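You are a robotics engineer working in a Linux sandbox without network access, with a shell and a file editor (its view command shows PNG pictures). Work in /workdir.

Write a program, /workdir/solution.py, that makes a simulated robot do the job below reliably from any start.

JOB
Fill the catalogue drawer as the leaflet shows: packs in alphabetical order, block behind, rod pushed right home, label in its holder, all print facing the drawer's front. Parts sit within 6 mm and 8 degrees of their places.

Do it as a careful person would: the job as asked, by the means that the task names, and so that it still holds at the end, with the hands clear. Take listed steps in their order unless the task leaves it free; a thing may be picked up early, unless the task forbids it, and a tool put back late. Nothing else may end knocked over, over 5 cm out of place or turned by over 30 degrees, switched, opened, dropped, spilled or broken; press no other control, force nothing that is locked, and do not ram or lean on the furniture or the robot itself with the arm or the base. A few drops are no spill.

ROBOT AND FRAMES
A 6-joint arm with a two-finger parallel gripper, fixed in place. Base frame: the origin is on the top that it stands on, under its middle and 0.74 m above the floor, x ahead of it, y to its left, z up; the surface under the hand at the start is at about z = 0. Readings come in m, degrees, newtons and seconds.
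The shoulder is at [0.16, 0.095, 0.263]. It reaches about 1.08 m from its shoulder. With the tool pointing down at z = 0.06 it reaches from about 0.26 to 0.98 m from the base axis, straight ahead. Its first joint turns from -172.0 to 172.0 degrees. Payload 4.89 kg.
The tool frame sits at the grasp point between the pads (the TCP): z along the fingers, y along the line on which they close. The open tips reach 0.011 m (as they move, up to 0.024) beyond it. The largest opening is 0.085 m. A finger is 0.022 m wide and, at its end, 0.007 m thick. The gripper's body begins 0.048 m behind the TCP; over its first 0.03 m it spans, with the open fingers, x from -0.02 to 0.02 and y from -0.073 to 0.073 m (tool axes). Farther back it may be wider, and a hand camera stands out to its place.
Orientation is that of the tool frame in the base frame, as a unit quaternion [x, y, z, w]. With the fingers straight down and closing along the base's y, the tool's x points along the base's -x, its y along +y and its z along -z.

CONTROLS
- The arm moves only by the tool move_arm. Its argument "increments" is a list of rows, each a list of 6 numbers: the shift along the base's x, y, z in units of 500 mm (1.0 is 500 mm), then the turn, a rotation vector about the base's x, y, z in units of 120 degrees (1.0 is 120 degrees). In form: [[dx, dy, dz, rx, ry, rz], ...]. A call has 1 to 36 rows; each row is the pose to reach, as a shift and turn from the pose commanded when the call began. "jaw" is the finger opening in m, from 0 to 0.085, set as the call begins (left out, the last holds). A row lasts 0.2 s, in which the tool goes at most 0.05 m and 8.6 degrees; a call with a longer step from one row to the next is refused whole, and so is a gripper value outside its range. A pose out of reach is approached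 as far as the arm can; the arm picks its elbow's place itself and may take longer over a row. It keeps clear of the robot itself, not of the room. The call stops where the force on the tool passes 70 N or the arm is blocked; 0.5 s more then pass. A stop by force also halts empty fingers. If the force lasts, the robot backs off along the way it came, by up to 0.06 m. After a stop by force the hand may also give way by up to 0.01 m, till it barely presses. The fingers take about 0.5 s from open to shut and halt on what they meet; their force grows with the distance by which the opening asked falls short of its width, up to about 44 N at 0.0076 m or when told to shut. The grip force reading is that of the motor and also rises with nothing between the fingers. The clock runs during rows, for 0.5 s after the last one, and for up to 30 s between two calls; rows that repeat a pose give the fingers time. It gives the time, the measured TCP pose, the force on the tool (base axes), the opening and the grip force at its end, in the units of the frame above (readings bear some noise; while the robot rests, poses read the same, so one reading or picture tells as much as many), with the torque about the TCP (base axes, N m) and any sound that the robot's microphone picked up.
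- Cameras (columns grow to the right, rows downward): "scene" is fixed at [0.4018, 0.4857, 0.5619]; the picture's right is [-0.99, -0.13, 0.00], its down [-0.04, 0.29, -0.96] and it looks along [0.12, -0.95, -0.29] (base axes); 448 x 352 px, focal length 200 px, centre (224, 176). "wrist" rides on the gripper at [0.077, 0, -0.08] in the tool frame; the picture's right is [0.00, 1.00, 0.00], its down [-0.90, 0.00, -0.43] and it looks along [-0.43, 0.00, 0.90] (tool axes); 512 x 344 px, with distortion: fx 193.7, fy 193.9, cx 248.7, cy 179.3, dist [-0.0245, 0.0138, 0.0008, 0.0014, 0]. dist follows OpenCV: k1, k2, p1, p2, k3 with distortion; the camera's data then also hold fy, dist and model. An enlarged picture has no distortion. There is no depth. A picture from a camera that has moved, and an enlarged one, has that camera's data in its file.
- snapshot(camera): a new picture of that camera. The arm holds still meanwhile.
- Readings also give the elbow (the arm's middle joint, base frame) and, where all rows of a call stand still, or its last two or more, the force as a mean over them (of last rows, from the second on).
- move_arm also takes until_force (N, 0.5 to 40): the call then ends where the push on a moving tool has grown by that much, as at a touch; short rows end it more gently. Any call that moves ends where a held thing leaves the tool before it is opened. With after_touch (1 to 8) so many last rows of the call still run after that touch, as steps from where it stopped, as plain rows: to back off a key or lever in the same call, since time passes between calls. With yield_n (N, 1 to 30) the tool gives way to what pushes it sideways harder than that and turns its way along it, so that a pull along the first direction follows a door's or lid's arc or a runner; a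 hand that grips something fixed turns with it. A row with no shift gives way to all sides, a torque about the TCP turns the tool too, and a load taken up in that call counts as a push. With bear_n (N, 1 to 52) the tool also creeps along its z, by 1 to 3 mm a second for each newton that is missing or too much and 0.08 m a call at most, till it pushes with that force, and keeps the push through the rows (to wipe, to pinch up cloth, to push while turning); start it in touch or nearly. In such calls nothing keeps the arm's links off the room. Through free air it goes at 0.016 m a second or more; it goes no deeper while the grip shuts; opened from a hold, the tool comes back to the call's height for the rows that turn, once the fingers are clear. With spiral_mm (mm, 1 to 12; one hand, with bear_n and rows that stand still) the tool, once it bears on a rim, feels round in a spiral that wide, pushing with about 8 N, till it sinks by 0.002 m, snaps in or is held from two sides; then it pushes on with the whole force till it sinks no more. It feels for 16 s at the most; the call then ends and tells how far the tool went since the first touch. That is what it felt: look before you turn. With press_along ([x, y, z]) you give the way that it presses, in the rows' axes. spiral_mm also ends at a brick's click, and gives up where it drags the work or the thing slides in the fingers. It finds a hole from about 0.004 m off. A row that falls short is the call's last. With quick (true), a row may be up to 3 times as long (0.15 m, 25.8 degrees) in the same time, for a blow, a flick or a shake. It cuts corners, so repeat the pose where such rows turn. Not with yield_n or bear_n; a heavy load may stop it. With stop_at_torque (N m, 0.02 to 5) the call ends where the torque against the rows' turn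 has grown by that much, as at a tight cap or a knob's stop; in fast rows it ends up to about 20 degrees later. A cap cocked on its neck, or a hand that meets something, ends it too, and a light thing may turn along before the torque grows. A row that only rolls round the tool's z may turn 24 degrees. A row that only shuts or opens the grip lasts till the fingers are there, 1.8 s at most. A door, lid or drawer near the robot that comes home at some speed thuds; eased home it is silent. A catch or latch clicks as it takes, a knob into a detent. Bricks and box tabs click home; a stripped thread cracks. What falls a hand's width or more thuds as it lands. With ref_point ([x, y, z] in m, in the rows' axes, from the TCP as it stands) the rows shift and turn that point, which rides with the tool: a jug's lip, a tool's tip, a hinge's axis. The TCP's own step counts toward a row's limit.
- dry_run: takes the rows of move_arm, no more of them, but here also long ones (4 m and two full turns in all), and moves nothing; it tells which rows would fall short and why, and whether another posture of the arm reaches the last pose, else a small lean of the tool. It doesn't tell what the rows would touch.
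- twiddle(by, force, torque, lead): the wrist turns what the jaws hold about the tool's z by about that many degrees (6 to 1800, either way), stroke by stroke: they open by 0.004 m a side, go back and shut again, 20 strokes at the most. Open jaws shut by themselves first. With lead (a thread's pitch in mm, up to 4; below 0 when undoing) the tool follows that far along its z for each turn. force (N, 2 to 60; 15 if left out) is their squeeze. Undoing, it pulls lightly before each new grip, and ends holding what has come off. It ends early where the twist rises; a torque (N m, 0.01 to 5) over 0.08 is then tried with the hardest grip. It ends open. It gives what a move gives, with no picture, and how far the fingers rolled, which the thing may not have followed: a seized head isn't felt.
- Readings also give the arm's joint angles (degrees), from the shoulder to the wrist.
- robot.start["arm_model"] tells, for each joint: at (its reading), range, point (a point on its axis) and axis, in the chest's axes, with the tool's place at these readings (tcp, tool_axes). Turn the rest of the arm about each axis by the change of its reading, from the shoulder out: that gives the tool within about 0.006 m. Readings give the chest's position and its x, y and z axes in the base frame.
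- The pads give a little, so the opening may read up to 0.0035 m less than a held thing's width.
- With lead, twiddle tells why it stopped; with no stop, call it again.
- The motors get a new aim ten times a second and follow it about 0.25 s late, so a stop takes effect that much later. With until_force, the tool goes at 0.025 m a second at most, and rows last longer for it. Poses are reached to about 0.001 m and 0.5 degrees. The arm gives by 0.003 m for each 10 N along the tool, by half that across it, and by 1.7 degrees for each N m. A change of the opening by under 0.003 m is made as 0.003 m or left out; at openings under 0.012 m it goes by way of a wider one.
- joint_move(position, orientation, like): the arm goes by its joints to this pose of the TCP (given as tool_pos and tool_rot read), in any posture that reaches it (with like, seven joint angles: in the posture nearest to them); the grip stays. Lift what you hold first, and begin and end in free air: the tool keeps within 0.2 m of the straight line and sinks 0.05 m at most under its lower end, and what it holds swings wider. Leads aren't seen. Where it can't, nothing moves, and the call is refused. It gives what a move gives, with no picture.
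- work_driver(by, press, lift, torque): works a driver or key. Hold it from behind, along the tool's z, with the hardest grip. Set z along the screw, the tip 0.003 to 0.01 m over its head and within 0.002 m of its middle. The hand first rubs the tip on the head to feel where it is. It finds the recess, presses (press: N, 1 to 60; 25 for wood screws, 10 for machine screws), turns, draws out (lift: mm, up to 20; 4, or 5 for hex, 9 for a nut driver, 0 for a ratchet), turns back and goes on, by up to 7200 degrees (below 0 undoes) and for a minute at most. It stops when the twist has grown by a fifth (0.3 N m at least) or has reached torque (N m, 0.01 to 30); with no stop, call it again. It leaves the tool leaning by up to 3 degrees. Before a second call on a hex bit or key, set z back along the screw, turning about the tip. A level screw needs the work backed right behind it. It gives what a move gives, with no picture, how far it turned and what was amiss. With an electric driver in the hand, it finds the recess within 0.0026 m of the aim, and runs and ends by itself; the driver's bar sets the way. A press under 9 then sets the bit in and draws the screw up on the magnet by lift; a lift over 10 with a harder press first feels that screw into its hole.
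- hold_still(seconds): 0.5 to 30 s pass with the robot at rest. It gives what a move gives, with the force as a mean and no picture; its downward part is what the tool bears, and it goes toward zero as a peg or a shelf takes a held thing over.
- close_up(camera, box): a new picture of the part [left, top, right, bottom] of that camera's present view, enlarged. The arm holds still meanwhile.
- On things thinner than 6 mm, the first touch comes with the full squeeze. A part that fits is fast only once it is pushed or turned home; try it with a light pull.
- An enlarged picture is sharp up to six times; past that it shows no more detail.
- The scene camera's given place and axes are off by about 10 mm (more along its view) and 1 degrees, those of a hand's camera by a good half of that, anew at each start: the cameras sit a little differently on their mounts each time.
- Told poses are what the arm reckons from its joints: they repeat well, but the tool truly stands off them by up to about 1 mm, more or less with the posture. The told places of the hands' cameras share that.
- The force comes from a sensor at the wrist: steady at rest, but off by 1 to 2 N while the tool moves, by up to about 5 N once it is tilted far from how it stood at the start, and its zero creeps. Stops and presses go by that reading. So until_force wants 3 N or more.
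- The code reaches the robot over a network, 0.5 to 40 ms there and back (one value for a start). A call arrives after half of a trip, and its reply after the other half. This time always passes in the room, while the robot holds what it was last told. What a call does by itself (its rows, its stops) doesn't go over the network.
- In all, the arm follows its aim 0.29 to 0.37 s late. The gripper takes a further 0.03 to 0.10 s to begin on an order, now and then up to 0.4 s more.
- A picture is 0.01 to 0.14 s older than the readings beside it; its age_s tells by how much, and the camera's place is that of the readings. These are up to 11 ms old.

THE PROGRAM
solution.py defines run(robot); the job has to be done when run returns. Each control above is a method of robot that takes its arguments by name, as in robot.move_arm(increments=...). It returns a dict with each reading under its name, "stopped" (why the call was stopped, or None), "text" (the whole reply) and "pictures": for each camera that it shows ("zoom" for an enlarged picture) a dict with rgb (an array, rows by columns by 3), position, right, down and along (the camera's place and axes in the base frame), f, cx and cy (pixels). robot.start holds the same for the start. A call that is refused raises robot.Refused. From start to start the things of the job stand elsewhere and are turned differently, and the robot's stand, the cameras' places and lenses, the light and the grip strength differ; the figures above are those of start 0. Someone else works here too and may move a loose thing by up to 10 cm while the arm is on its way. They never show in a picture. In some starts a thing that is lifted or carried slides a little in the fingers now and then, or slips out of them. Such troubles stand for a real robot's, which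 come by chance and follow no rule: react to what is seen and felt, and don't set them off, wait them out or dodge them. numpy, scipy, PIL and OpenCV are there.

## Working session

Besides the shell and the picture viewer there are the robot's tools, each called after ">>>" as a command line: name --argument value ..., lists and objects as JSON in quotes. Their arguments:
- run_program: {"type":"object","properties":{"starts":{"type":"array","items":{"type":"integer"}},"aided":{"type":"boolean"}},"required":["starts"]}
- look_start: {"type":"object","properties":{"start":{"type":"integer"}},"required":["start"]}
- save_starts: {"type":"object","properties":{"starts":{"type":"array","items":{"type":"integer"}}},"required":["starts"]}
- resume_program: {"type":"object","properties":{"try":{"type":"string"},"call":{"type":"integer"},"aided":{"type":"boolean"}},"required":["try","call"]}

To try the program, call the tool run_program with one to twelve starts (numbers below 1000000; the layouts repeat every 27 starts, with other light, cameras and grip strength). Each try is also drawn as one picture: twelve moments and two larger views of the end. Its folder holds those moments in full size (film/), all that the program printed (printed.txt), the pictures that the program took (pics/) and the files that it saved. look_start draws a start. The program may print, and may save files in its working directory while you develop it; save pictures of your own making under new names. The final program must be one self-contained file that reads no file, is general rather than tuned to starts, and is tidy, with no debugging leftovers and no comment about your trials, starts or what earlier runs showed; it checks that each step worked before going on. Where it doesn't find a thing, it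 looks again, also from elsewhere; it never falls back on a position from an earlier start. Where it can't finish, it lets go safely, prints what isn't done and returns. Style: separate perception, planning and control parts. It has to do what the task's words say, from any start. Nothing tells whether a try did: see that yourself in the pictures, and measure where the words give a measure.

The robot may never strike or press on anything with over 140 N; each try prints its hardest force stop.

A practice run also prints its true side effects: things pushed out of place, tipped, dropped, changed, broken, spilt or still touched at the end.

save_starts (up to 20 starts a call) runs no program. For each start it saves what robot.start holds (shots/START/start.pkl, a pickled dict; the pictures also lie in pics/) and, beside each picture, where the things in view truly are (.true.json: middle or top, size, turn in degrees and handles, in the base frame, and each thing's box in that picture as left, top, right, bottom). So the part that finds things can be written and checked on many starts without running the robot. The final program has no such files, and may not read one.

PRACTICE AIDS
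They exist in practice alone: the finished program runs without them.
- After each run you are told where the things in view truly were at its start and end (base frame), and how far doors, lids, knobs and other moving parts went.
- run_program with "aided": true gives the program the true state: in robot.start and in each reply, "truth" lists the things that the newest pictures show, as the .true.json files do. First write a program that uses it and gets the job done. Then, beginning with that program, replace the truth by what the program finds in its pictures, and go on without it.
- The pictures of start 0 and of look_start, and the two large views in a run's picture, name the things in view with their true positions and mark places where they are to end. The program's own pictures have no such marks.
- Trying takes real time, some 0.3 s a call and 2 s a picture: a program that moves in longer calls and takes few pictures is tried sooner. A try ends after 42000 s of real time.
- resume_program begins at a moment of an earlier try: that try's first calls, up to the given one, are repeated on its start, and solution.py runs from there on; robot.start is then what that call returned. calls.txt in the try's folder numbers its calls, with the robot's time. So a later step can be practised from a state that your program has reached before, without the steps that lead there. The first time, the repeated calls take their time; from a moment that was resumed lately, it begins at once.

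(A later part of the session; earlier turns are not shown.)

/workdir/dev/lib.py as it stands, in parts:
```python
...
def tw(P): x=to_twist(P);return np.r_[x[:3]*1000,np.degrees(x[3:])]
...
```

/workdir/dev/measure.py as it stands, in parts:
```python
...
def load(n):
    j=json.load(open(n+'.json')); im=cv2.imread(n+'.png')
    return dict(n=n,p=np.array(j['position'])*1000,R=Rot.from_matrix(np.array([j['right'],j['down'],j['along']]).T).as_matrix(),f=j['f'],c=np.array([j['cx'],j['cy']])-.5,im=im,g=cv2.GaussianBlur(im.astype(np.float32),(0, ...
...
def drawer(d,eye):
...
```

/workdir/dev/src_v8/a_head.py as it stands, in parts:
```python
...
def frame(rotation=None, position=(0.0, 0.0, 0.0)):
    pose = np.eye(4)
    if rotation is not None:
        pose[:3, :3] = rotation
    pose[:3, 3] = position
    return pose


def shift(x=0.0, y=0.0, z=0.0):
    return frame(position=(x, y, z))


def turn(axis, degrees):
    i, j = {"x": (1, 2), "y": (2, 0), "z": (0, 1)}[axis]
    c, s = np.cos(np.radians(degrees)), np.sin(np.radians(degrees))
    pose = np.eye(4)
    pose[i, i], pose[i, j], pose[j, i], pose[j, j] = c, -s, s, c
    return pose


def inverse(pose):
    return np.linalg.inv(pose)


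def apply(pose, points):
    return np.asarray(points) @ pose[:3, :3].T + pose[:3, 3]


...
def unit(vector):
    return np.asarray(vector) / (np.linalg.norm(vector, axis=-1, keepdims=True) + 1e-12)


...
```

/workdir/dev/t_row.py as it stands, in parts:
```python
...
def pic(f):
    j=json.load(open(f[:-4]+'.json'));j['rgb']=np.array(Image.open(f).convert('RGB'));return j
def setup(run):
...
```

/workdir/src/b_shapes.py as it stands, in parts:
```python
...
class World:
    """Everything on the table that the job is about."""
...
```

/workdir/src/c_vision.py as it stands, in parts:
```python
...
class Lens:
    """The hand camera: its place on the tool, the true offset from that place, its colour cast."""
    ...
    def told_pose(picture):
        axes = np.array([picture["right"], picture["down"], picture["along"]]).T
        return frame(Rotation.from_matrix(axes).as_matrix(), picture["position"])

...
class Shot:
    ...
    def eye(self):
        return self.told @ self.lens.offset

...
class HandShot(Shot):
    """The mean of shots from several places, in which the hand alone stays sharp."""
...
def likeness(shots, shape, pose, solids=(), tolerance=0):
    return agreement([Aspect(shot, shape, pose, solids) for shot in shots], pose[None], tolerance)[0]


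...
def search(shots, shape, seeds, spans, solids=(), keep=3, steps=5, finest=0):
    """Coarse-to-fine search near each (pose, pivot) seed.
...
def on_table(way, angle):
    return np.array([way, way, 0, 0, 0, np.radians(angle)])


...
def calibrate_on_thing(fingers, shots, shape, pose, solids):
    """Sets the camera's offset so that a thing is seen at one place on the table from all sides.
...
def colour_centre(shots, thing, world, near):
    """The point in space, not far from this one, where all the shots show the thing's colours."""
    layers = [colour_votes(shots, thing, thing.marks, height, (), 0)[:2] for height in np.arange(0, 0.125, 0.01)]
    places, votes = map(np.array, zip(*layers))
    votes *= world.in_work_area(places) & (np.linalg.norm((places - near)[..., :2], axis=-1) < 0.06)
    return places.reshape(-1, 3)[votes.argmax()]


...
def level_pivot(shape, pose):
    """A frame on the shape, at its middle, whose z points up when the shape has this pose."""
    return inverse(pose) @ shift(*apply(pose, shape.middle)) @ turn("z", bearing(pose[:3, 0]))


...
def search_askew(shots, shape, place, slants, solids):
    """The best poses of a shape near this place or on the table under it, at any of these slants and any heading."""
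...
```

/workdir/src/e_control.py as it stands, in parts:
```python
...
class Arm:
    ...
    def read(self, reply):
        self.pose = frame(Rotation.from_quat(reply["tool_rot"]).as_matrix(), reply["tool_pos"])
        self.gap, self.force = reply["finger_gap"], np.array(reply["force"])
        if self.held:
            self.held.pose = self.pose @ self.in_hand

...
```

View /tmp/m.png

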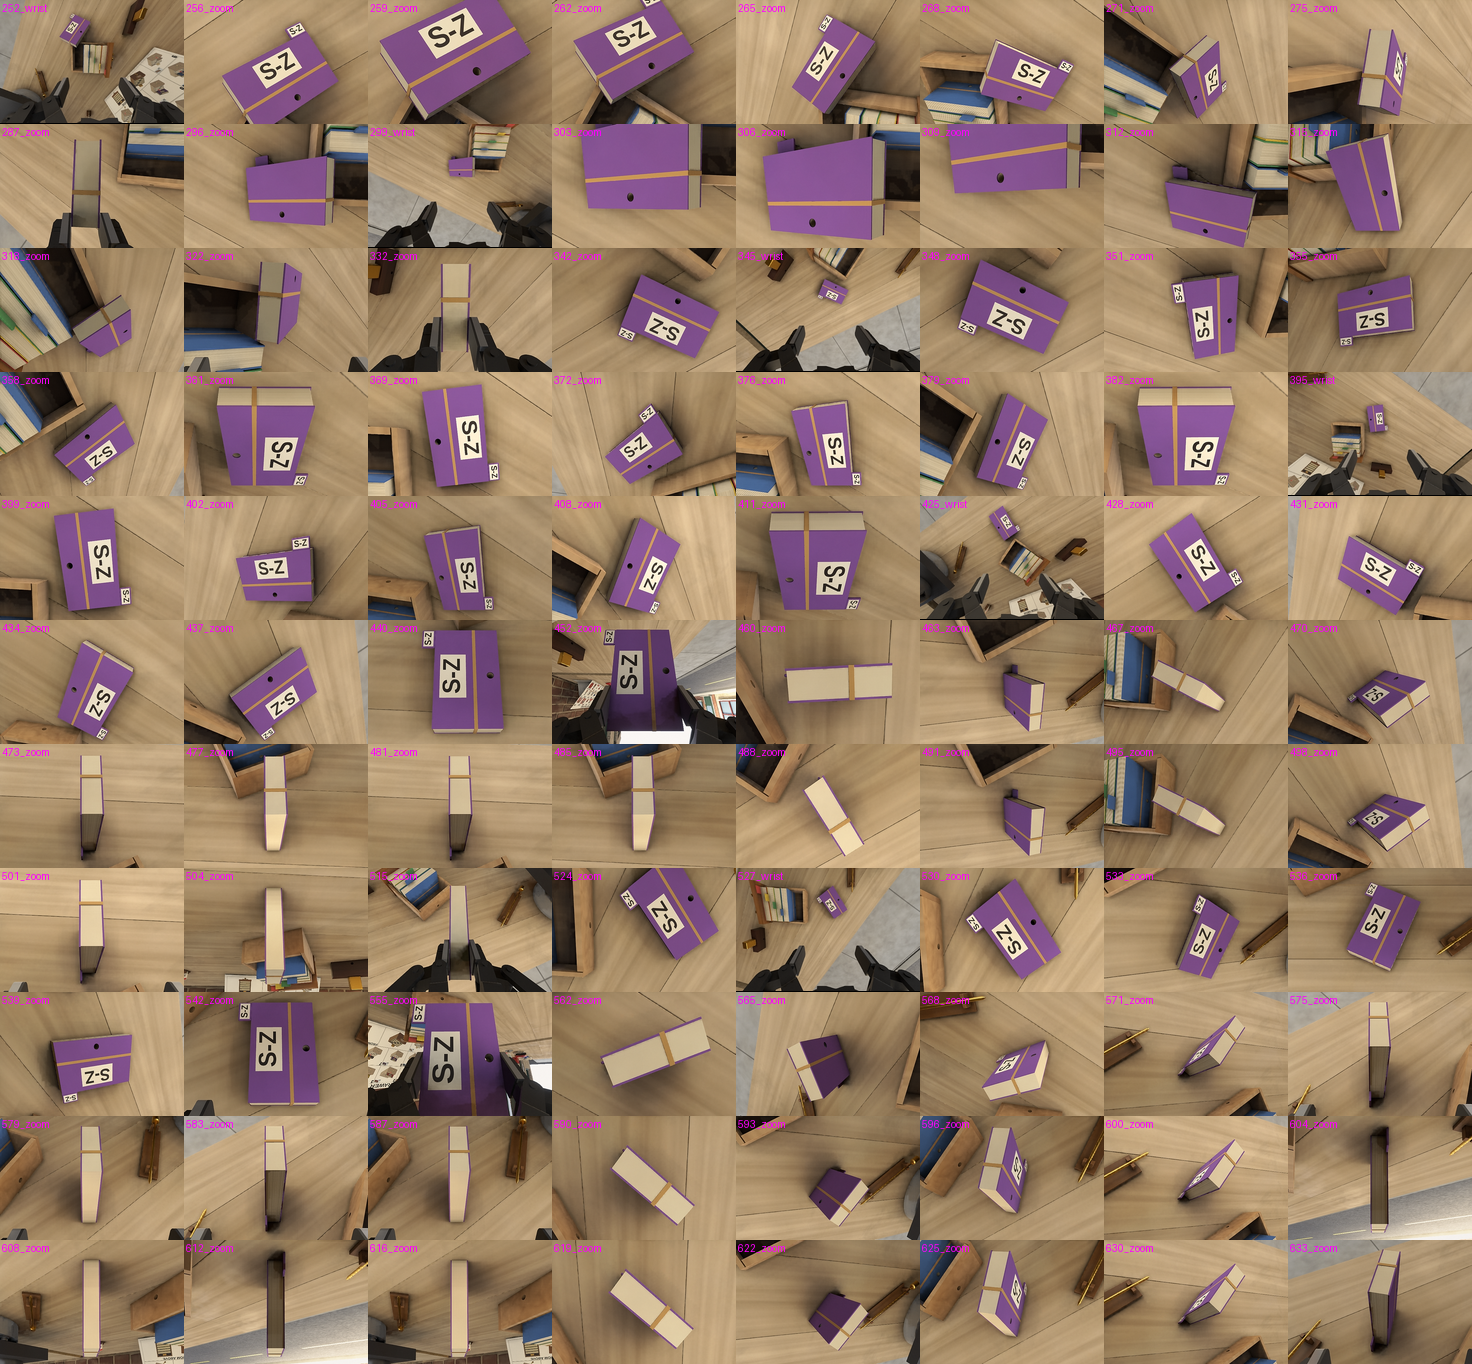

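>>> save_starts --starts '[510]'

```text
shots/510: start.pkl, pics/000_scene.true.json, pics/000_wrist.true.json
```

```bash
cd /workdir && sed -n 436,508p src/c_vision.py | grep -v '^$' | head -75; grep -n "def half_turns" -A4 src/*.py;  grep -n "def stages" -A22 src/d_plan.py; grep -n "def detour" -A34 src/d_plan.py; grep -n "def choose_grip" -A14 src/d_plan.py
```

```text
    """The point in space, not far from this one, where all the shots show the thing's colours."""
    layers = [colour_votes(shots, thing, thing.marks, height, (), 0)[:2] for height in np.arange(0, 0.125, 0.01)]
    places, votes = map(np.array, zip(*layers))
    votes *= world.in_work_area(places) & (np.linalg.norm((places - near)[..., :2], axis=-1) < 0.06)
    return places.reshape(-1, 3)[votes.argmax()]
def best_shots(shots, place, solids, count=3):
    """The nearest shots that have this place in view."""
    near = place + 0.03 * np.vstack([np.eye(3), -np.eye(3)[:2]])
    showing = [shot for shot in shots if shot.shows(near, solids).sum() >= 2]
    return sorted(showing, key=lambda shot: np.linalg.norm(shot.eye[:3, 3] - place))[:count]
def level_pivot(shape, pose):
    """A frame on the shape, at its middle, whose z points up when the shape has this pose."""
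    return inverse(pose) @ shift(*apply(pose, shape.middle)) @ turn("z", bearing(pose[:3, 0]))
def search_round(shots, shape, place, stances, solids):
    """Searches all headings of a shape that rests near this place."""
    found = []
    for stance in stances:
        centred = shift(*-apply(stance, shape.middle)[:2]) @ stance
        poses = [shift(*place[:2]) @ turn("z", heading) @ centred for heading in range(0, 360, 30)]
        found += search(shots, shape, [(pose, level_pivot(shape, pose)) for pose in poses],
                        on_table(0.012 + 0.4 * shape.radius, 15), solids, keep=max(5 - len(stances), 2))
    return sorted(found, key=lambda entry: -entry[0])
def search_askew(shots, shape, place, slants, solids):
    """The best poses of a shape near this place or on the table under it, at any of these slants and any heading."""
    seeds, way = [], 0.012 + 0.35 * shape.radius
    for slant, heading in itertools.product(slants, range(0, 360, 30)):
        pose = turn("z", heading) @ slant @ frame(position=-shape.middle)
        resting = way / 2 - apply(pose, shape.points)[:, 2].min()
        for height in (resting, place[2])[:2 if place[2] > resting + way / 3 else 1]:
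            seeds.append((shift(*place[:2], height) @ pose, level_pivot(shape, pose)))
    found = search(shots, shape, seeds, [way, way, way / 2, 0, 0, 0.26], solids, keep=30, steps=3, finest=way / 8)
    return fit_freely(shots, shape, fit_freely(shots, shape, [pose for _, pose, _ in found], solids), solids)
def fit_freely(shots, shape, poses, solids):
    """The best fits near these poses when the shape may lean and rise."""
    rolls = bool(shape.corners[-1, 2] > 0.01)
    spans = np.array([0.008, 0.008, 0.008, 0.16 * rolls, 0.16, 0.16])
    seeds = [(pose, frame(position=shape.middle)) for pose in poses]
    found = search(shots, shape, seeds, spans, solids, keep=8, steps=2)
    return [refine(shots, shape, pose, pivot, spans / 4 + 1e-5, solids) for _, pose, pivot in found[:4]]
def find(shots, thing, world, stances):
    """Likely poses of a thing that may rest anywhere on the table, the likeliest first."""
    found, (shape, solids) = [], world.figure(thing)
    for peak in colour_peaks(shots, thing, world, apply(stances[0], shape.middle)[2], solids, max(10 - len(stances), 5)):
        showing = best_shots(shots, peak, solids)
        fits = search_round(showing, shape, peak, stances, solids) if showing else []
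        found += [fit for fit in fits if not is_mistaken(showing, thing, fit[1], solids)]
    poses = []
    for _, pose, _ in sorted(found, key=lambda entry: entry[0] * (world.crowding(thing, entry[1]) - 2)):
        if world.is_plausible(thing, pose) and all(
                np.linalg.norm(apply(pose - other, thing.shape.middle)) > 0.04 for other in poses):
            poses.append(pose)
    return poses
def stripe_shows(shot, pose):
    """Whether the label shows the red stripe of its printed side where this pose has it."""
    if unit(apply(inverse(pose), shot.eye[:3, 3]))[1] > -0.12:
        return False
    grid = np.array([[(x, -1, z) for x in range(-24, 25, 3)] for z in np.arange(24, 33, 0.5)]) * MM
    redness = cv2.remap(shot.tone[..., 1], np.float32(shot.project(apply(pose, grid))), None, cv2.INTER_LINEAR)
    return np.median(redness.max(0)) - shot.lens.table_tone[1] > 0.35
src/b_shapes.py:229:def half_turns(height):
src/b_shapes.py-230-    return tuple(about(shift(z=height / 2), turn(axis, 180)) for axis in "xyz")
src/b_shapes.py-231-
src/b_shapes.py-232-
src/b_shapes.py-233-class Thing:
315:def stages(world, thing):
316-    """Ways to set a thing down, the handiest first. The label is turned face up by letting it topple."""
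317-    if thing is world.label:
318-        toppling = shift(z=2 * MM) @ turn("x", -14)
319-        return (FACE_UP,), (toppling, toppling @ half_turns(LABEL_HEIGHT)[1]), (FACE_DOWN,)
320-    if thing is world.rod:
321-        return (tuple(shift(z=drop * MM) @ thing.stances[-1] for drop in (0, 3, 6)),)
322-    return thing.stances, ON_END, FLAT
323-
324-
325-def slot(rank):
326-    """Where the pack of this rank, or after them the block, stands in the drawer."""
327-    return shift(0, INNER_FRONT + (12.8 + 24.8 * rank) * MM, FLOOR)
328-
329-
330-def rod_at(inserted, droop=0):
331-    """The rod in the drawer's frame, with this length of it past the front's face; its knob may hang down."""
332-    hole = shift(0, INNER_FRONT / 2, HOLE_HEIGHT) @ turn("x", droop)
333-    return hole @ shift(y=inserted - ROD_HALF - INNER_FRONT / 2) @ turn("z", 90)
334-
335-
336-ROD_STARTED, ROD_THREADED, ROD_HOME = 47 * MM, 152 * MM, 2 * ROD_HALF - KNOB_LENGTH
337-DROOP = 3.5  # of a rod that is only started in its hole
161:        def detours():
162-            yield []
163-            for height in (0.04, 0.1, 0.2):
164-                yield [self.kinematics.joints(shift(z=height) @ self.kinematics.pose(np.mean(ends, axis=0)))]
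165-                yield [self.kinematics.joints(shift(z=height) @ pose) for pose in (start, goal)]
166-            for lift, elbow in ((5, 88), (-8, 108), (-22, 118)):
167-                tucked = [np.array([np.clip(end[0], -70, 90), lift, elbow, lift + elbow, 90, end[5]]) for end in ends]
168-                yield tucked
169-            generator = np.random.default_rng(0)
170-            for _ in range(150):
171-                yield [end + (high - end) * generator.uniform(-0.2, 1.2, 6) + generator.normal(0, 6, 6)
172-                       for end, high in zip(ends, tucked)]
173-
174-        for vias in detours():
175-            if all(via is not None for via in vias):
176-                stops = [ends[0], *vias, ends[1]]
177-                legs = list(itertools.takewhile(bool, map(leg, stops, stops[1:])))
178-                if len(legs) == len(vias) + 1:
179-                    yield [pose for poses in legs for pose in poses[1:]]
180-
181-
182-class Grip:
183-    """A way to hold a thing: the tool's pose on it, and the width between the pads.
184-
185-    The fingers come down tilted about their closing line and rolled about the thing's length.
186-    A thing with a foot (y, z from the seat) rocks on it into line with rolled pads as they shut.
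187-    For a thin thing, the fingertips feel their way down to what it lies on.
188-    """
189-
190-    def __init__(self, seat, width, depth, tilt=0, roll=0, spare=0.016, cost=0.0, foot=None, thin=False):
191-        edge, below = foot or (0, 0)
192-        sway = below * np.sin(np.radians(abs(roll)))
193-        level = seat @ turn("y", tilt) @ DOWN @ shift(z=depth + 0.7 * sway - tip_reach(width))
194-        self.approach = about(seat @ shift(0, -np.sign(roll) * edge, -below), turn("x", roll)) @ level
195-        self.hold = level if foot else self.approach
--
492:    def detour(self, thing, serving):
493-        """Grips and a spot that bring the thing a step nearer to being taken with a serving grip, or None."""
494-        grips, onward = shifting_grips(self.world, thing), serving
495-        takeable = functools.cache(lambda grip: self.pick(thing, thing.pose, grip))
496-
497-        def steepest(choice, *poses):
498-            steep = [grip for grip in choice if all(grip.suits(pose) for pose in poses)]
499-            return sorted(steep, key=lambda grip: grip.cost + 8 * max((pose @ grip.hold)[2, 2] for pose in poses))
500-
501-        for stances in stages(self.world, thing):
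502-            for stance in stances:
503-                usable = list(itertools.islice(filter(takeable, steepest(grips, thing.pose, stance)), 6))
504-                next_grips = steepest(onward, stance)[:6]
505-                for spot in itertools.islice(self.spots(thing, [stance], 0.035), 2500 if usable else 0):
506-                    fitting = [grip for grip in usable if self.pick(thing, spot, grip)]
507-                    if fitting and any(self.pick(thing, spot, grip) for grip in next_grips):
508-                        return fitting, spot
509-            onward = [grip for grip in grips if any((pose @ grip.hold)[2, 2] < -0.7 for pose in thing.stances + stances)]
510-        return None
511-
512-    def helpful_shift(self, thing):
513-        """The shift over the table that best brings a thing that is hemmed in or far off into the open."""
514-        room, outline = self.room(0, ignore=[thing]), apply(shift(z=4 * MM) @ thing.pose, thing.shape.points[::3])
515-        grips = [grip for grip in shifting_grips(self.world, thing) if grip.suits(thing.pose)]
516-
517-        def awkwardness(offset):
518-            gaps = np.array([room.distances(outline + offset * share) for share in np.linspace(0.1, 1, 10)])
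519-            remoteness = max(np.linalg.norm(thing.middle + offset - self.world.drawer.middle), 0.25)
520-            return np.exp(-gaps[-1] / 0.02).mean() + 100 * np.mean(gaps < -MM) + remoteness
521-
522-        def choice(offset):
523-            fitting = (grip for grip in grips if self.pick(thing, frame(position=offset) @ thing.pose, grip))
524-            return len(list(itertools.islice(fitting, 8))) / 8
525-
526-        shifts = itertools.product(range(0, 360, 5), (0.012, 0.024, 0.04, 0.06))
472:    def choose_grip(self, start, thing, pose, grips, serves):
473-        """The handiest grip that can be taken at this pose and that serves the purpose, or None."""
474-        for grip in sorted(grips, key=lambda grip: grip.cost + self.travel(start, pose @ grip.approach)):
475-            if self.pick(thing, pose, grip) and serves(grip):
476-                return grip
477-        return None
478-
479-    def push(self, thing, courses):
480-        """Tool poses for the first of these courses that the shut fingers can take, from cruising height on, or None."""
481-        room = self.room(0, ignore=[thing])
482-        for course in courses:
483-            poses = [self.world.drawer.pose @ step for step in course]
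484-            way = room.along(*poses) > -2 * MM and room.way_out(poses[0])
485-            if way:
486-                return way[::-1] + poses
```

```bash
cd /workdir && cat > /tmp/t.py <<'E'
__name__='x';exec(open('/workdir/dev/t_row.py').read())
lens,shot,Z,P=setup('109_start510')
W=World();d=shift(.223,.496)@turn('z',118)@shift(y=-.0777)
print(calibrate_on_thing(HandShot([shot(Z[5])]),[shot(f) for f in Z[1:5]],W.drawer.shape,d,[]) is not None)
t=W.packs[4];sh=t.shape;out={}
for trio,later in (((265,268,271),(275,287)),((312,315,318),(322,332)),((463,467,470),(473,477,481,485,501,504,515)),((565,568,571),(575,579,604,608,633))):
    S=[shot(P+f'{n}_zoom.png') for n in trio]
    A=sum(np.eye(3)-np.outer(v,v) for v in [unit(s.eye[:3,:3]@np.r_[(s.size/2-s.centre)/s.f,1]) for s in S]);b=sum((np.eye(3)-np.outer(v,v))@s.eye[:3,3] for s in S for v in [unit(s.eye[:3,:3]@np.r_[(s.size/2-s.centre)/s.f,1])])
    place=colour_centre(S,t,W,np.linalg.solve(A,b))
    H=[np.eye(4),*t.lookalikes]
    p=max((p@h for p in search_askew(S,sh,place,t.slants,[]) for h in H),key=lambda p:likeness(S,sh,p))
    out[trio]=p
    print(trio,apply(p,sh.middle)*1000,'up',p[2,:3],np.array([likeness(S,sh,p@h) for h in H]))
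    for n in later:
        s=shot(P+f'{n}_zoom.png');q=search([s],sh,[(p,level_pivot(sh,p))],on_table(.014,8))[0][1]
        print('  ',n,tw(inverse(p)@q),np.array([likeness([s],sh,q@h) for h in H]),'tool z',s.tool[:3,2],s.tool[:3,3]*1000)
pickle.dump(out,open('/tmp/p510.pkl','wb'))
E
time python /tmp/t.py; grep -n "def shifting_grips" -A26 src/d_plan.py; grep -n "^ON_END\|^FLAT" src/*.py; sed -n 196,222p src/d_plan.py; sed -n 445,458p src/d_plan.py
```

```text
True
(265, 268, 271) [ 91.78 564.06  44.24] up [-0.43 -0.87 -0.22] [0.7  0.43 0.3  0.48]
   275 [ 0.17  0.01 -0.38  0.09  0.19  0.05] [0.63 0.4  0.32 0.45] tool z [-0.37  0.57 -0.73] [162.1  465.21 156.4 ]
   287 [15.91 -6.01 -7.56 -4.25 -8.55 -2.14] [0.04 0.03 0.03 0.03] tool z [ 0.28  0.49 -0.83] [ 18.7  481.77 257.67]
(312, 315, 318) [103.86 552.51  47.98] up [-0.62  0.79  0.01] [0.64 0.36 0.49 0.42]
   322 [ 0.27  0.22  0.   -0.    0.    0.  ] [0.71 0.38 0.52 0.44] tool z [-0.49  0.31 -0.81] [173.61 492.74 157.74]
   332 [ -1.78  -1.33 -11.55   0.95  -1.2   -0.01] [0.05 0.02 0.03 0.02] tool z [ 0.39 -0.04 -0.92] [ 50.58 625.17 259.36]
(463, 467, 470) [ 51.59 451.95  62.71] up [-1. -0.  0.] [0.55 0.48 0.48 0.38]
   473 [-0.    0.11 -0.33  0.   -0.   -0.  ] [0.4  0.54 0.43 0.33] tool z [-0.71 -0.03 -0.71] [164.93 457.52 174.84]
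   477 [-0.    0.22 -0.67  0.   -0.   -0.  ] [0.67 0.58 0.62 0.53] tool z [ 0.71  0.03 -0.71] [-78.04 445.56 174.84]
   481 [-0.    0.22 -0.67  0.   -0.   -0.  ] [0.38 0.54 0.43 0.35] tool z [-0.71 -0.03 -0.71] [165.   457.94 174.54]
   485 [-0.   -0.1  -0.33 -0.26 -0.    0.  ] [0.7  0.56 0.6  0.55] tool z [ 0.71  0.04 -0.71] [-78.03 446.3  174.94]
   501 [-0.    0.44 -0.23  0.   -0.   -0.  ] [0.4  0.57 0.46 0.32] tool z [-0.7  -0.04 -0.71] [135.22 456.53 174.63]
   504 [-0.    0.61 -0.23  0.21  0.   -0.  ] [0.6  0.6  0.6  0.59] tool z [ 0.71  0.04 -0.71] [-47.84 447.4  175.26]
   515 [ -0.03  -4.24 -11.96   4.51   0.    -0.01] [0.04 0.06 0.05 0.04] tool z [ 0.66 -0.25 -0.7 ] [-58.57 462.78 199.45]
(565, 568, 571) [ 38.19 378.81  62.31] up [-1. -0.  0.] [0.62 0.48 0.43 0.42]
   575 [ 0.   -0.17  0.   -0.21 -0.    0.  ] [0.37 0.54 0.44 0.35] tool z [-0.67  0.55 -0.5 ] [139.92 295.2  171.86]
   579 [-0.    0.17  0.    0.21  0.   -0.  ] [0.63 0.48 0.56 0.5 ] tool z [ 0.67 -0.55 -0.5 ] [-75.31 472.42 172.22]
   604 [0.   0.13 1.48 0.   0.   0.  ] [0.42 0.53 0.52 0.31] tool z [-0.67  0.55 -0.5 ] [155.83 281.75 196.52]
   608 [-0.   -0.09 -0.99  0.    0.    0.  ] [0.62 0.54 0.53 0.61] tool z [ 0.67 -0.55 -0.5 ] [-91.76 486.93 196.61]
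   633 [0. 0. 0. 0. 0. 0.] [0.55 0.45 0.56 0.38] tool z [-0.77  0.4  -0.5 ] [155.71 328.38 168.17]
281:def shifting_grips(world, thing):
282-    """Grips for carrying a thing that lies awkwardly. One at a slant can also turn it by a quarter."""
283-    slants = (0, 20, -20, 35, -35, 45, -45, 58, -58)
284-    if thing is world.label:
285-        return edge_grips(LABEL_WIDTH, (*slants[1:], 52, -52)) + edge_grips(LABEL_HEIGHT, slants[1:5]) + [
286-            Grip(half @ seat, 2 * MM, 8 * MM, tilt) for half in (np.eye(4), half_turns(LABEL_HEIGHT)[0])
287-            for seat in sides(0, LABEL_HEIGHT) for tilt in slants[:3]]
288-    if thing is world.rod:
289-        return [Grip(seat, 5 * MM, depth * MM - 11 * MM * np.tan(np.radians(abs(tilt))), tilt, roll, spare,
290-                     cost=(20 + 2 * abs(tilt)) * abs(x + 0.03) + 25 / depth ** 2)
291-                for x in (-0.06, -0.03, 0, 0.03, 0.045) for seat in sides(x, 0) for depth in (1.8, 3, 5, 7) for tilt in slants
292-                for rolls, spare in (((0, 24, -24, 38, -38), 0.016), ((10, -10), 0.007)) for roll in rolls
293-                ] + [Grip(seat, 16 * MM, 4 * MM, tilt) for seat in sides(-0.088, 0) for tilt in slants[:3]]
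294-    (_, (half, _, height)), tab = thing.shape.solids[:2]
295-    grips, middle = [], shift(z=height / 2)
296-    for angle, aside, seat in itertools.product(range(0, 360, 15), (0, -0.03, 0.03), sides(0, 0)):
297-        ray = turn("y", angle) @ shift(x=aside)
298-        inside = (np.abs(apply(ray, np.outer(np.arange(75) * MM, UP))) < (half, 1, height / 2)).all(1)
299-        if inside.sum() > 20:
300-            reach = np.flatnonzero(inside)[-1] * MM
301-            grips += [Grip(middle @ ray @ shift(z=reach) @ seat, PACK_THICKNESS, depth, 0, roll, spare, 20 * abs(aside))
302-                      for depth, spare, roll in ((0.02, 0.016, 0), (0.01, 0.006, 0), (0.009, 0.016, 18), (0.009, 0.016, -18))]
303-    for x, face, seat, tilt in itertools.product((0, -0.02, 0.02, -0.04, 0.04), (90, -90), sides(0, 0), slants):
304-        grip = Grip(shift(x) @ middle @ turn("x", face) @ seat, height, MM, tilt, cost=20 * abs(x))
305-        hangs_down = apply(inverse(grip.hold), thing.shape.corners)[:, 2].min() > -0.04
306-        if hangs_down and abs(grip.hold[0, 3] - tab[:, 0].mean()) > 0.031:
307-            grips.append(grip)
src/b_shapes.py:222:FLAT = (shift(z=12 * MM) @ turn("x", 90), shift(z=12 * MM) @ turn("x", -90))
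src/b_shapes.py:223:ON_END = (shift(z=62.5 * MM) @ turn("y", 90), shift(z=62.5 * MM) @ turn("y", -90))
        self.width, self.roll, self.thin = width, roll, thin
        self.opening = min(width + spare + 2 * sway, OPEN)
        self.cost = cost + abs(tilt) / 15 + abs(roll) / (3 if foot else 15) + (spare < 0.012)

    def in_hand(self, tool, pose):
        """How a thing sits in the tool frame once the pads, shut on it at these poses, have centred it."""
        return from_twist(to_twist(inverse(tool) @ pose @ self.approach) * (1, 0, 1, 0, 1, 0)) @ inverse(self.hold)

    def suits(self, pose):
        """Whether the fingers point well down, and the hand clears the table, when the thing has this pose."""
        tool = pose @ self.approach
        return tool[2, 2] < -0.48 and lowest(tool, hand_balls(self.opening)) > MM


def sides(x, z, headings=(0, 180)):
    """Seats for a grip at a point of a thing, with the camera on either side."""
    return [shift(x, 0, z) @ turn("z", heading) for heading in headings]


def pack_grips():
    """From above; the shallow ones reach into a narrow gap."""
    return [Grip(seat, PACK_THICKNESS, (depth - abs(tilt) / 10) * MM, tilt, roll, spare, 12 - depth, (0.012, PACK_HEIGHT))
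            for seat in sides(0, PACK_HEIGHT) for tilt in (0, 10, -10, 20, -20, 30, -30)
            for roll in (0, 6, -6, 12, -12, 18, -18) for depth, spare in ((12, 0.018), (12, 0.008), (7, 0.005))]


def tab_grips(pack):
    def pick(self, thing, pose, grip):
        """The ways (empty, loaded) out from this grip on the thing at this pose, or None."""
        tool = pose @ grip.approach
        if self.kinematics.joints(tool) is None or self.failures(tool) > 1:
            return None
        now, thing.pose = thing.pose, pose
        room, thing.pose = self.room(grip.opening), now
        empty = room.way_out(tool, height=max(CRUISE, apply(pose, thing.shape.corners)[:, 2].max() + 0.02))
        if empty is None:
            return None
        raised = shift(z=0.012) @ tool
        loaded = self.room(grip.width, thing, inverse(grip.hold)).way_out(raised, -2 * MM)
        return loaded and (empty, [raised, *loaded])

real	4m32.419s
user	4m31.991s
sys	0m0.337s
```

```bash
cd /workdir && cat > /tmp/t.py <<'E'
__name__='x';exec(open('/workdir/dev/t_row.py').read())
P='/workdir/runs/109_start510/pics/'
st=pickle.load(open(f'/workdir/shots/510/start.pkl','rb'));p0=pic(P+'000_wrist.png');tool0=frame(Rotation.from_quat(st['tool_rot']).as_matrix(),st['tool_pos']);M=inverse(tool0)@Lens.told_pose(p0)
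O=pickle.load(open('/tmp/p510.pkl','rb'));K=list(O)
for n,k in ((275,0),(287,None),(322,1),(332,None),(361,None),(382,None),(411,None),(440,None),(452,None),(504,2),(515,None),(542,None)):
    T=Lens.told_pose(pic(P+f'{n}_zoom.png'))@inverse(M);print(n,T[:3,3]*1000,'z comps of tool axes',T[2,:3],'' if k is None else np.degrees(np.arccos(abs(T[:3,1]@O[K[k]][:3,1]))))
E
python /tmp/t.py; python - <<'E'
import os
L=[l.split() for l in open('/workdir/runs/109_start510/calls.txt')]
F=sorted(f for f in os.listdir('/workdir/runs/109_start510/pics') if f.endswith('png'))[2:]
C=[l for l in L if l[3] in('snapshot','close_up')];m={c[0]:f for c,f in zip(C,F)};print(len(C),len(F))
on=False
for l in L:
    f=m.get(l[0],'')
    if f[:3] in('252','299'):print(l[0],f)
    if f.startswith('345'):on=True
    if on:print(l[0],l[1],l[3][:4],f[:3],end='; ')
    if f.startswith('452'):break
E
sed -n 1,176p src/e_control.py | grep -v '^$' | sed -n 5,150p
```

```text
275 [162.1  465.21 156.4 ] z comps of tool axes [ 0.03  0.68 -0.73] 17.96201295742932
287 [ 18.7  481.77 257.67] z comps of tool axes [ 0.5  -0.26 -0.83] 
322 [173.61 492.74 157.74] z comps of tool axes [ 0.16  0.56 -0.81] 17.969224181647057
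332 [ 50.58 625.17 259.36] z comps of tool axes [ 0.26 -0.3  -0.92] 
361 [ 19.51 537.33 136.98] z comps of tool axes [-0.57 -0.   -0.82] 
382 [ 19.61 538.22 137.08] z comps of tool axes [-0.57  0.   -0.82] 
411 [ -9.47 517.2  136.57] z comps of tool axes [-0.57  0.   -0.82] 
440 [-89.16 498.69 136.23] z comps of tool axes [ 0.71  0.   -0.71] 
452 [ 39.92 521.39 213.33] z comps of tool axes [-0.71 -0.   -0.71] 
504 [-47.84 447.4  175.26] z comps of tool axes [-0.71  0.   -0.71] 0.17815066018129935
515 [-58.57 462.78 199.45] z comps of tool axes [ 0.71 -0.   -0.7 ] 
542 [-48.55 408.9  136.63] z comps of tool axes [ 0.71 -0.   -0.71] 
187 187
219 252_wrist.png
263 299_wrist.png
306 573.0 snap 345; 307 581.5 dry_ ; 308 583.2 move ; 309 583.2 clos 348; 310 584.5 dry_ ; 311 587.4 move ; 312 587.4 clos 351; 313 587.6 dry_ ; 314 591.6 move ; 315 591.6 clos 355; 316 591.8 dry_ ; 317 594.7 move ; 318 594.7 clos 358; 319 597.0 dry_ ; 320 599.9 move ; 321 599.9 clos 361; 322 600.3 dry_ ; 323 601.5 move ; 324 609.3 move ; 325 609.5 dry_ ; 326 612.8 move ; 327 612.8 dry_ ; 328 615.1 move ; 329 615.1 clos 369; 330 615.7 dry_ ; 331 620.1 move ; 332 620.1 clos 372; 333 620.3 dry_ ; 334 624.8 move ; 335 624.8 clos 376; 336 625.0 dry_ ; 337 627.8 move ; 338 627.8 clos 379; 339 630.1 dry_ ; 340 632.8 move ; 341 632.8 clos 382; 342 633.2 dry_ ; 343 634.4 move ; 344 642.1 move ; 345 643.6 move ; 346 644.8 move ; 347 644.9 dry_ ; 348 647.6 move ; 349 647.6 dry_ ; 350 649.5 move ; 351 651.4 move ; 352 651.5 dry_ ; 353 653.8 move ; 354 653.8 snap 395; 355 662.5 dry_ ; 356 663.9 move ; 357 663.9 clos 399; 358 665.3 dry_ ; 359 669.0 move ; 360 669.0 clos 402; 361 669.2 dry_ ; 362 672.8 move ; 363 672.9 clos 405; 364 673.0 dry_ ; 365 675.7 move ; 366 675.7 clos 408; 367 678.0 dry_ ; 368 680.7 move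 ; 369 680.7 clos 411; 370 681.1 dry_ ; 371 682.3 move ; 372 690.0 move ; 373 691.5 move ; 374 692.7 move ; 375 692.8 dry_ ; 376 696.0 move ; 377 696.1 dry_ ; 378 700.0 move ; 379 701.9 move ; 380 702.1 dry_ ; 381 704.1 move ; 382 704.1 snap 425; 383 712.9 dry_ ; 384 714.5 move ; 385 714.5 clos 428; 386 716.0 dry_ ; 387 718.2 move ; 388 718.3 clos 431; 389 718.5 dry_ ; 390 722.1 move ; 391 722.1 clos 434; 392 722.3 dry_ ; 393 725.0 move ; 394 725.0 clos 437; 395 727.3 dry_ ; 396 732.1 move ; 397 732.1 clos 440; 398 732.6 dry_ ; 399 733.8 move ; 400 740.7 move ; 401 742.6 move ; 402 744.0 move ; 403 745.3 move ; 404 745.3 dry_ ; 405 748.6 move ; 406 748.7 dry_ ; 407 753.9 move ; 408 753.9 clos 452;     """Rows that run through the poses, in runs short enough for one call that start and end gently."""
    lengths = np.array([apart(*pair) for pair in zip(poses, poses[1:])]) / (0.2 * speed, 7.5)
    clock = np.r_[0, np.cumsum(lengths.max(1) + 1e-9)]
    runs = int(max(clock[-1] / 32, lengths[:, 1].sum() / 21)) + 1
    count = int(np.ceil(clock[-1] / runs)) + 2
    paces = np.minimum(np.minimum(np.arange(1, count + 1), np.arange(count, 0, -1)), 3)
    for run_ in range(runs):
        places = np.interp((run_ + np.cumsum(paces) / paces.sum()) * clock[-1] / runs, clock, range(len(poses)))
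        yield [blend(poses[int(place)], poses[min(int(place) + 1, len(poses) - 1)], place % 1) for place in places]
class Arm:
    """Sends the robot its moves, and keeps the pose last commanded and the last readings."""
    def __init__(self, robot, planner):
        self.robot, self.planner = robot, planner
        self.held = self.grip = self.as_taken = self.in_hand = None
        self.read(robot.start)
        self.aim = self.pose
    def read(self, reply):
        self.pose = frame(Rotation.from_quat(reply["tool_rot"]).as_matrix(), reply["tool_pos"])
        self.gap, self.force = reply["finger_gap"], np.array(reply["force"])
        if self.held:
            self.held.pose = self.pose @ self.in_hand
    def increments(self, rows):
        """The rows as the robot takes them; the rotation vector runs on past a half turn."""
        increments, last = [], np.zeros(3)
        for row in rows:
            vector = Rotation.from_matrix(row[:3, :3] @ self.aim[:3, :3].T).as_rotvec(degrees=True)
            last = min(vector, vector - 360 * unit(vector), key=lambda choice: np.linalg.norm(choice - last))
            increments.append(np.r_[(row[:3, 3] - self.aim[:3, 3]) / 0.5, last / 120].tolist())
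        return increments
    def can_run(self, route):
        """Asks the robot whether it can take this route without meeting itself."""
        rows = route[::-(1 + len(route) // 30)][::-1]
        try:
            return "would fall short" not in self.robot.dry_run(increments=self.increments(rows))["text"]
        except self.robot.Refused:
            return False
    def send(self, rows, **options):
        """One call of the robot. Returns why it was stopped, or None."""
        try:
            reply = self.robot.move_arm(increments=self.increments(rows), **options)
        except self.robot.Refused as refusal:
            raise Setback(f"a move was refused ({refusal})") from refusal
        self.read(reply)
        if "bear_n" in options or reply["stopped"] and "measured" in reply["stopped"]:
            self.aim = self.pose
        elif reply["stopped"]:
            passed = [blend(first, second, share) for first, second in zip([self.aim, *rows], rows)
                      for share in np.linspace(0, 1, 12)]
            self.aim = min(passed, key=lambda pose: apart(pose, self.pose)[0])
        else:
            self.aim = rows[-1]
        distance, angle = apart(self.aim, self.pose)
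        if "jaw" not in options and (distance > 3 * MM or angle > 3):
            log('SHORT', round(distance, 4), round(angle, 1), self.planner.kinematics.joints(self.aim, False), reply['joint angles'], reply['text'][:300].replace(chr(10), '|'))  #DEV
            if np.linalg.norm(self.force) < 6:
                self.aim = self.pose
            return reply["stopped"] or "the arm fell short"
        return reply["stopped"]
    def follow(self, legs, speed, **options):
        """Runs through each leg, a list of poses, without a halt. Returns why it was stopped, or None."""
        calls, last = [[]], self.aim
        for leg in legs:
            for rows in paced([last, *leg], speed):
                if calls[-1] and (len(calls[-1]) + len(rows) > 36 or apart(calls[-1][0], rows[-1])[1] > 60):
                    calls.append([])
                calls[-1] += rows
            last = leg[-1]
        for rows in calls:
            stopped = self.send(rows, **options)
            if self.held and self.gap < 0.45 * self.grip.width:
                lost, self.held = self.held, None
                lost.lose()
                raise Setback(f"the {lost.name} slipped out of the fingers", lost)
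            if stopped:
                return stopped
        return None
    def move(self, poses, speed=0.22, **options):
        """Along straight lines from pose to pose."""
        stopped = self.follow([[pose] for pose in poses], speed, **options)
        if stopped:
            raise Setback(stopped)
    def feel(self, poses, force=5, speed=0.025):
        """Moves slowly. Returns whether something was touched on the way."""
        return bool(self.follow([[pose] for pose in poses], speed, until_force=force))
    def creep(self, pose, unloaded):
        """Goes toward a pose in small steps, reading the force at rest. Returns whether more than friction held it up."""
        start, way = self.aim, unit((pose - self.aim)[:3, 3])
        for share in np.linspace(0, 1, 2 + int(apart(start, pose)[0] / (0.7 * MM)))[1:]:
            self.send([blend(start, pose, share)] * 2)
            load = unloaded - self.force
            log('creep', round((self.pose - start)[:3, 3] @ way * 1000, 1), round(load @ way, 1), round(np.linalg.norm(np.cross(load, way)), 1))  #DEV
            if load @ way > 1.4 + 0.55 * np.linalg.norm(np.cross(load, way)):
                return True
        return False
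    def is_checked(self, offset, unloaded):
        """Tries lightly whether something keeps the hand from going this way, and comes back."""
        start = self.aim
        checked = self.creep(frame(position=offset) @ start, unloaded)
        self.move([start], 0.01)
        return checked
    def rub(self, axes, reaches):
        """Bears down lightly and slides about in a figure of eight, this far along these two axes."""
        rows = [frame(position=axes @ (np.sin([2 * angle, angle]) * reaches)) @ self.aim
                for angle in np.linspace(0, 2 * np.pi, 21)[1:]]
        self.send(rows, bear_n=3, press_along=[0, 0, -1])
    def stroke(self, offset):
        """Bears down, goes this way and lifts off."""
        rows = [frame(position=offset * share) @ self.aim for share in np.linspace(0, 1, 20)]
        self.send(rows, bear_n=6, press_along=[0, 0, -1])
        self.feel([shift(z=0.012) @ self.aim], 15)
        self.aim = self.pose
    def set_jaw(self, opening):
        self.send([self.aim] * 3, jaw=float(np.clip(opening, 0, OPEN)))
    def room(self):
        return self.planner.room(self.gap, self.held, self.in_hand)
    def rise(self):
        """Up to cruising height."""
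        room = self.room()
        lack = CRUISE - room.lowest(self.aim)
        if lack > 0.004:
            margins = min(room.clearance(self.aim), 0) - np.array([2, 6, 12]) * MM
            free, *tight = [room.way_out(self.aim, margin) for margin in margins] + escapes(self.aim, lack)
            if free and self.can_run(free):
                self.move(free, 0.08)
            else:
                ways = filter(self.can_run, filter(None, tight))
                self.move(next(ways, [shift(z=lack) @ self.aim]), 0.025, until_force=15)
    def spread(self):
        """Opens empty fingers fully, clear of the table, so that they leave the view free."""
        if not self.held and self.gap < OPEN - 0.005:
            self.rise()
            self.set_jaw(OPEN)
    def go(self, *poses):
        """To the first of these poses at cruising height to which there is a free way."""
        self.rise()
        routes = (route for pose in poses for route in itertools.islice(self.room().routes(self.aim, pose), 12))
        first = next(routes, None)
        if first is None:
            raise Setback("the arm finds no free way")
        route = next(filter(self.can_run, itertools.chain([first], routes)), first)
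        stopped = self.follow([route], 0.22)
        if stopped:
            raise Setback(stopped)
        if len(route) > 6:
            self.aim = blend(self.aim, self.pose, 0.25)
    def settle(self, pose, point, backing):
```

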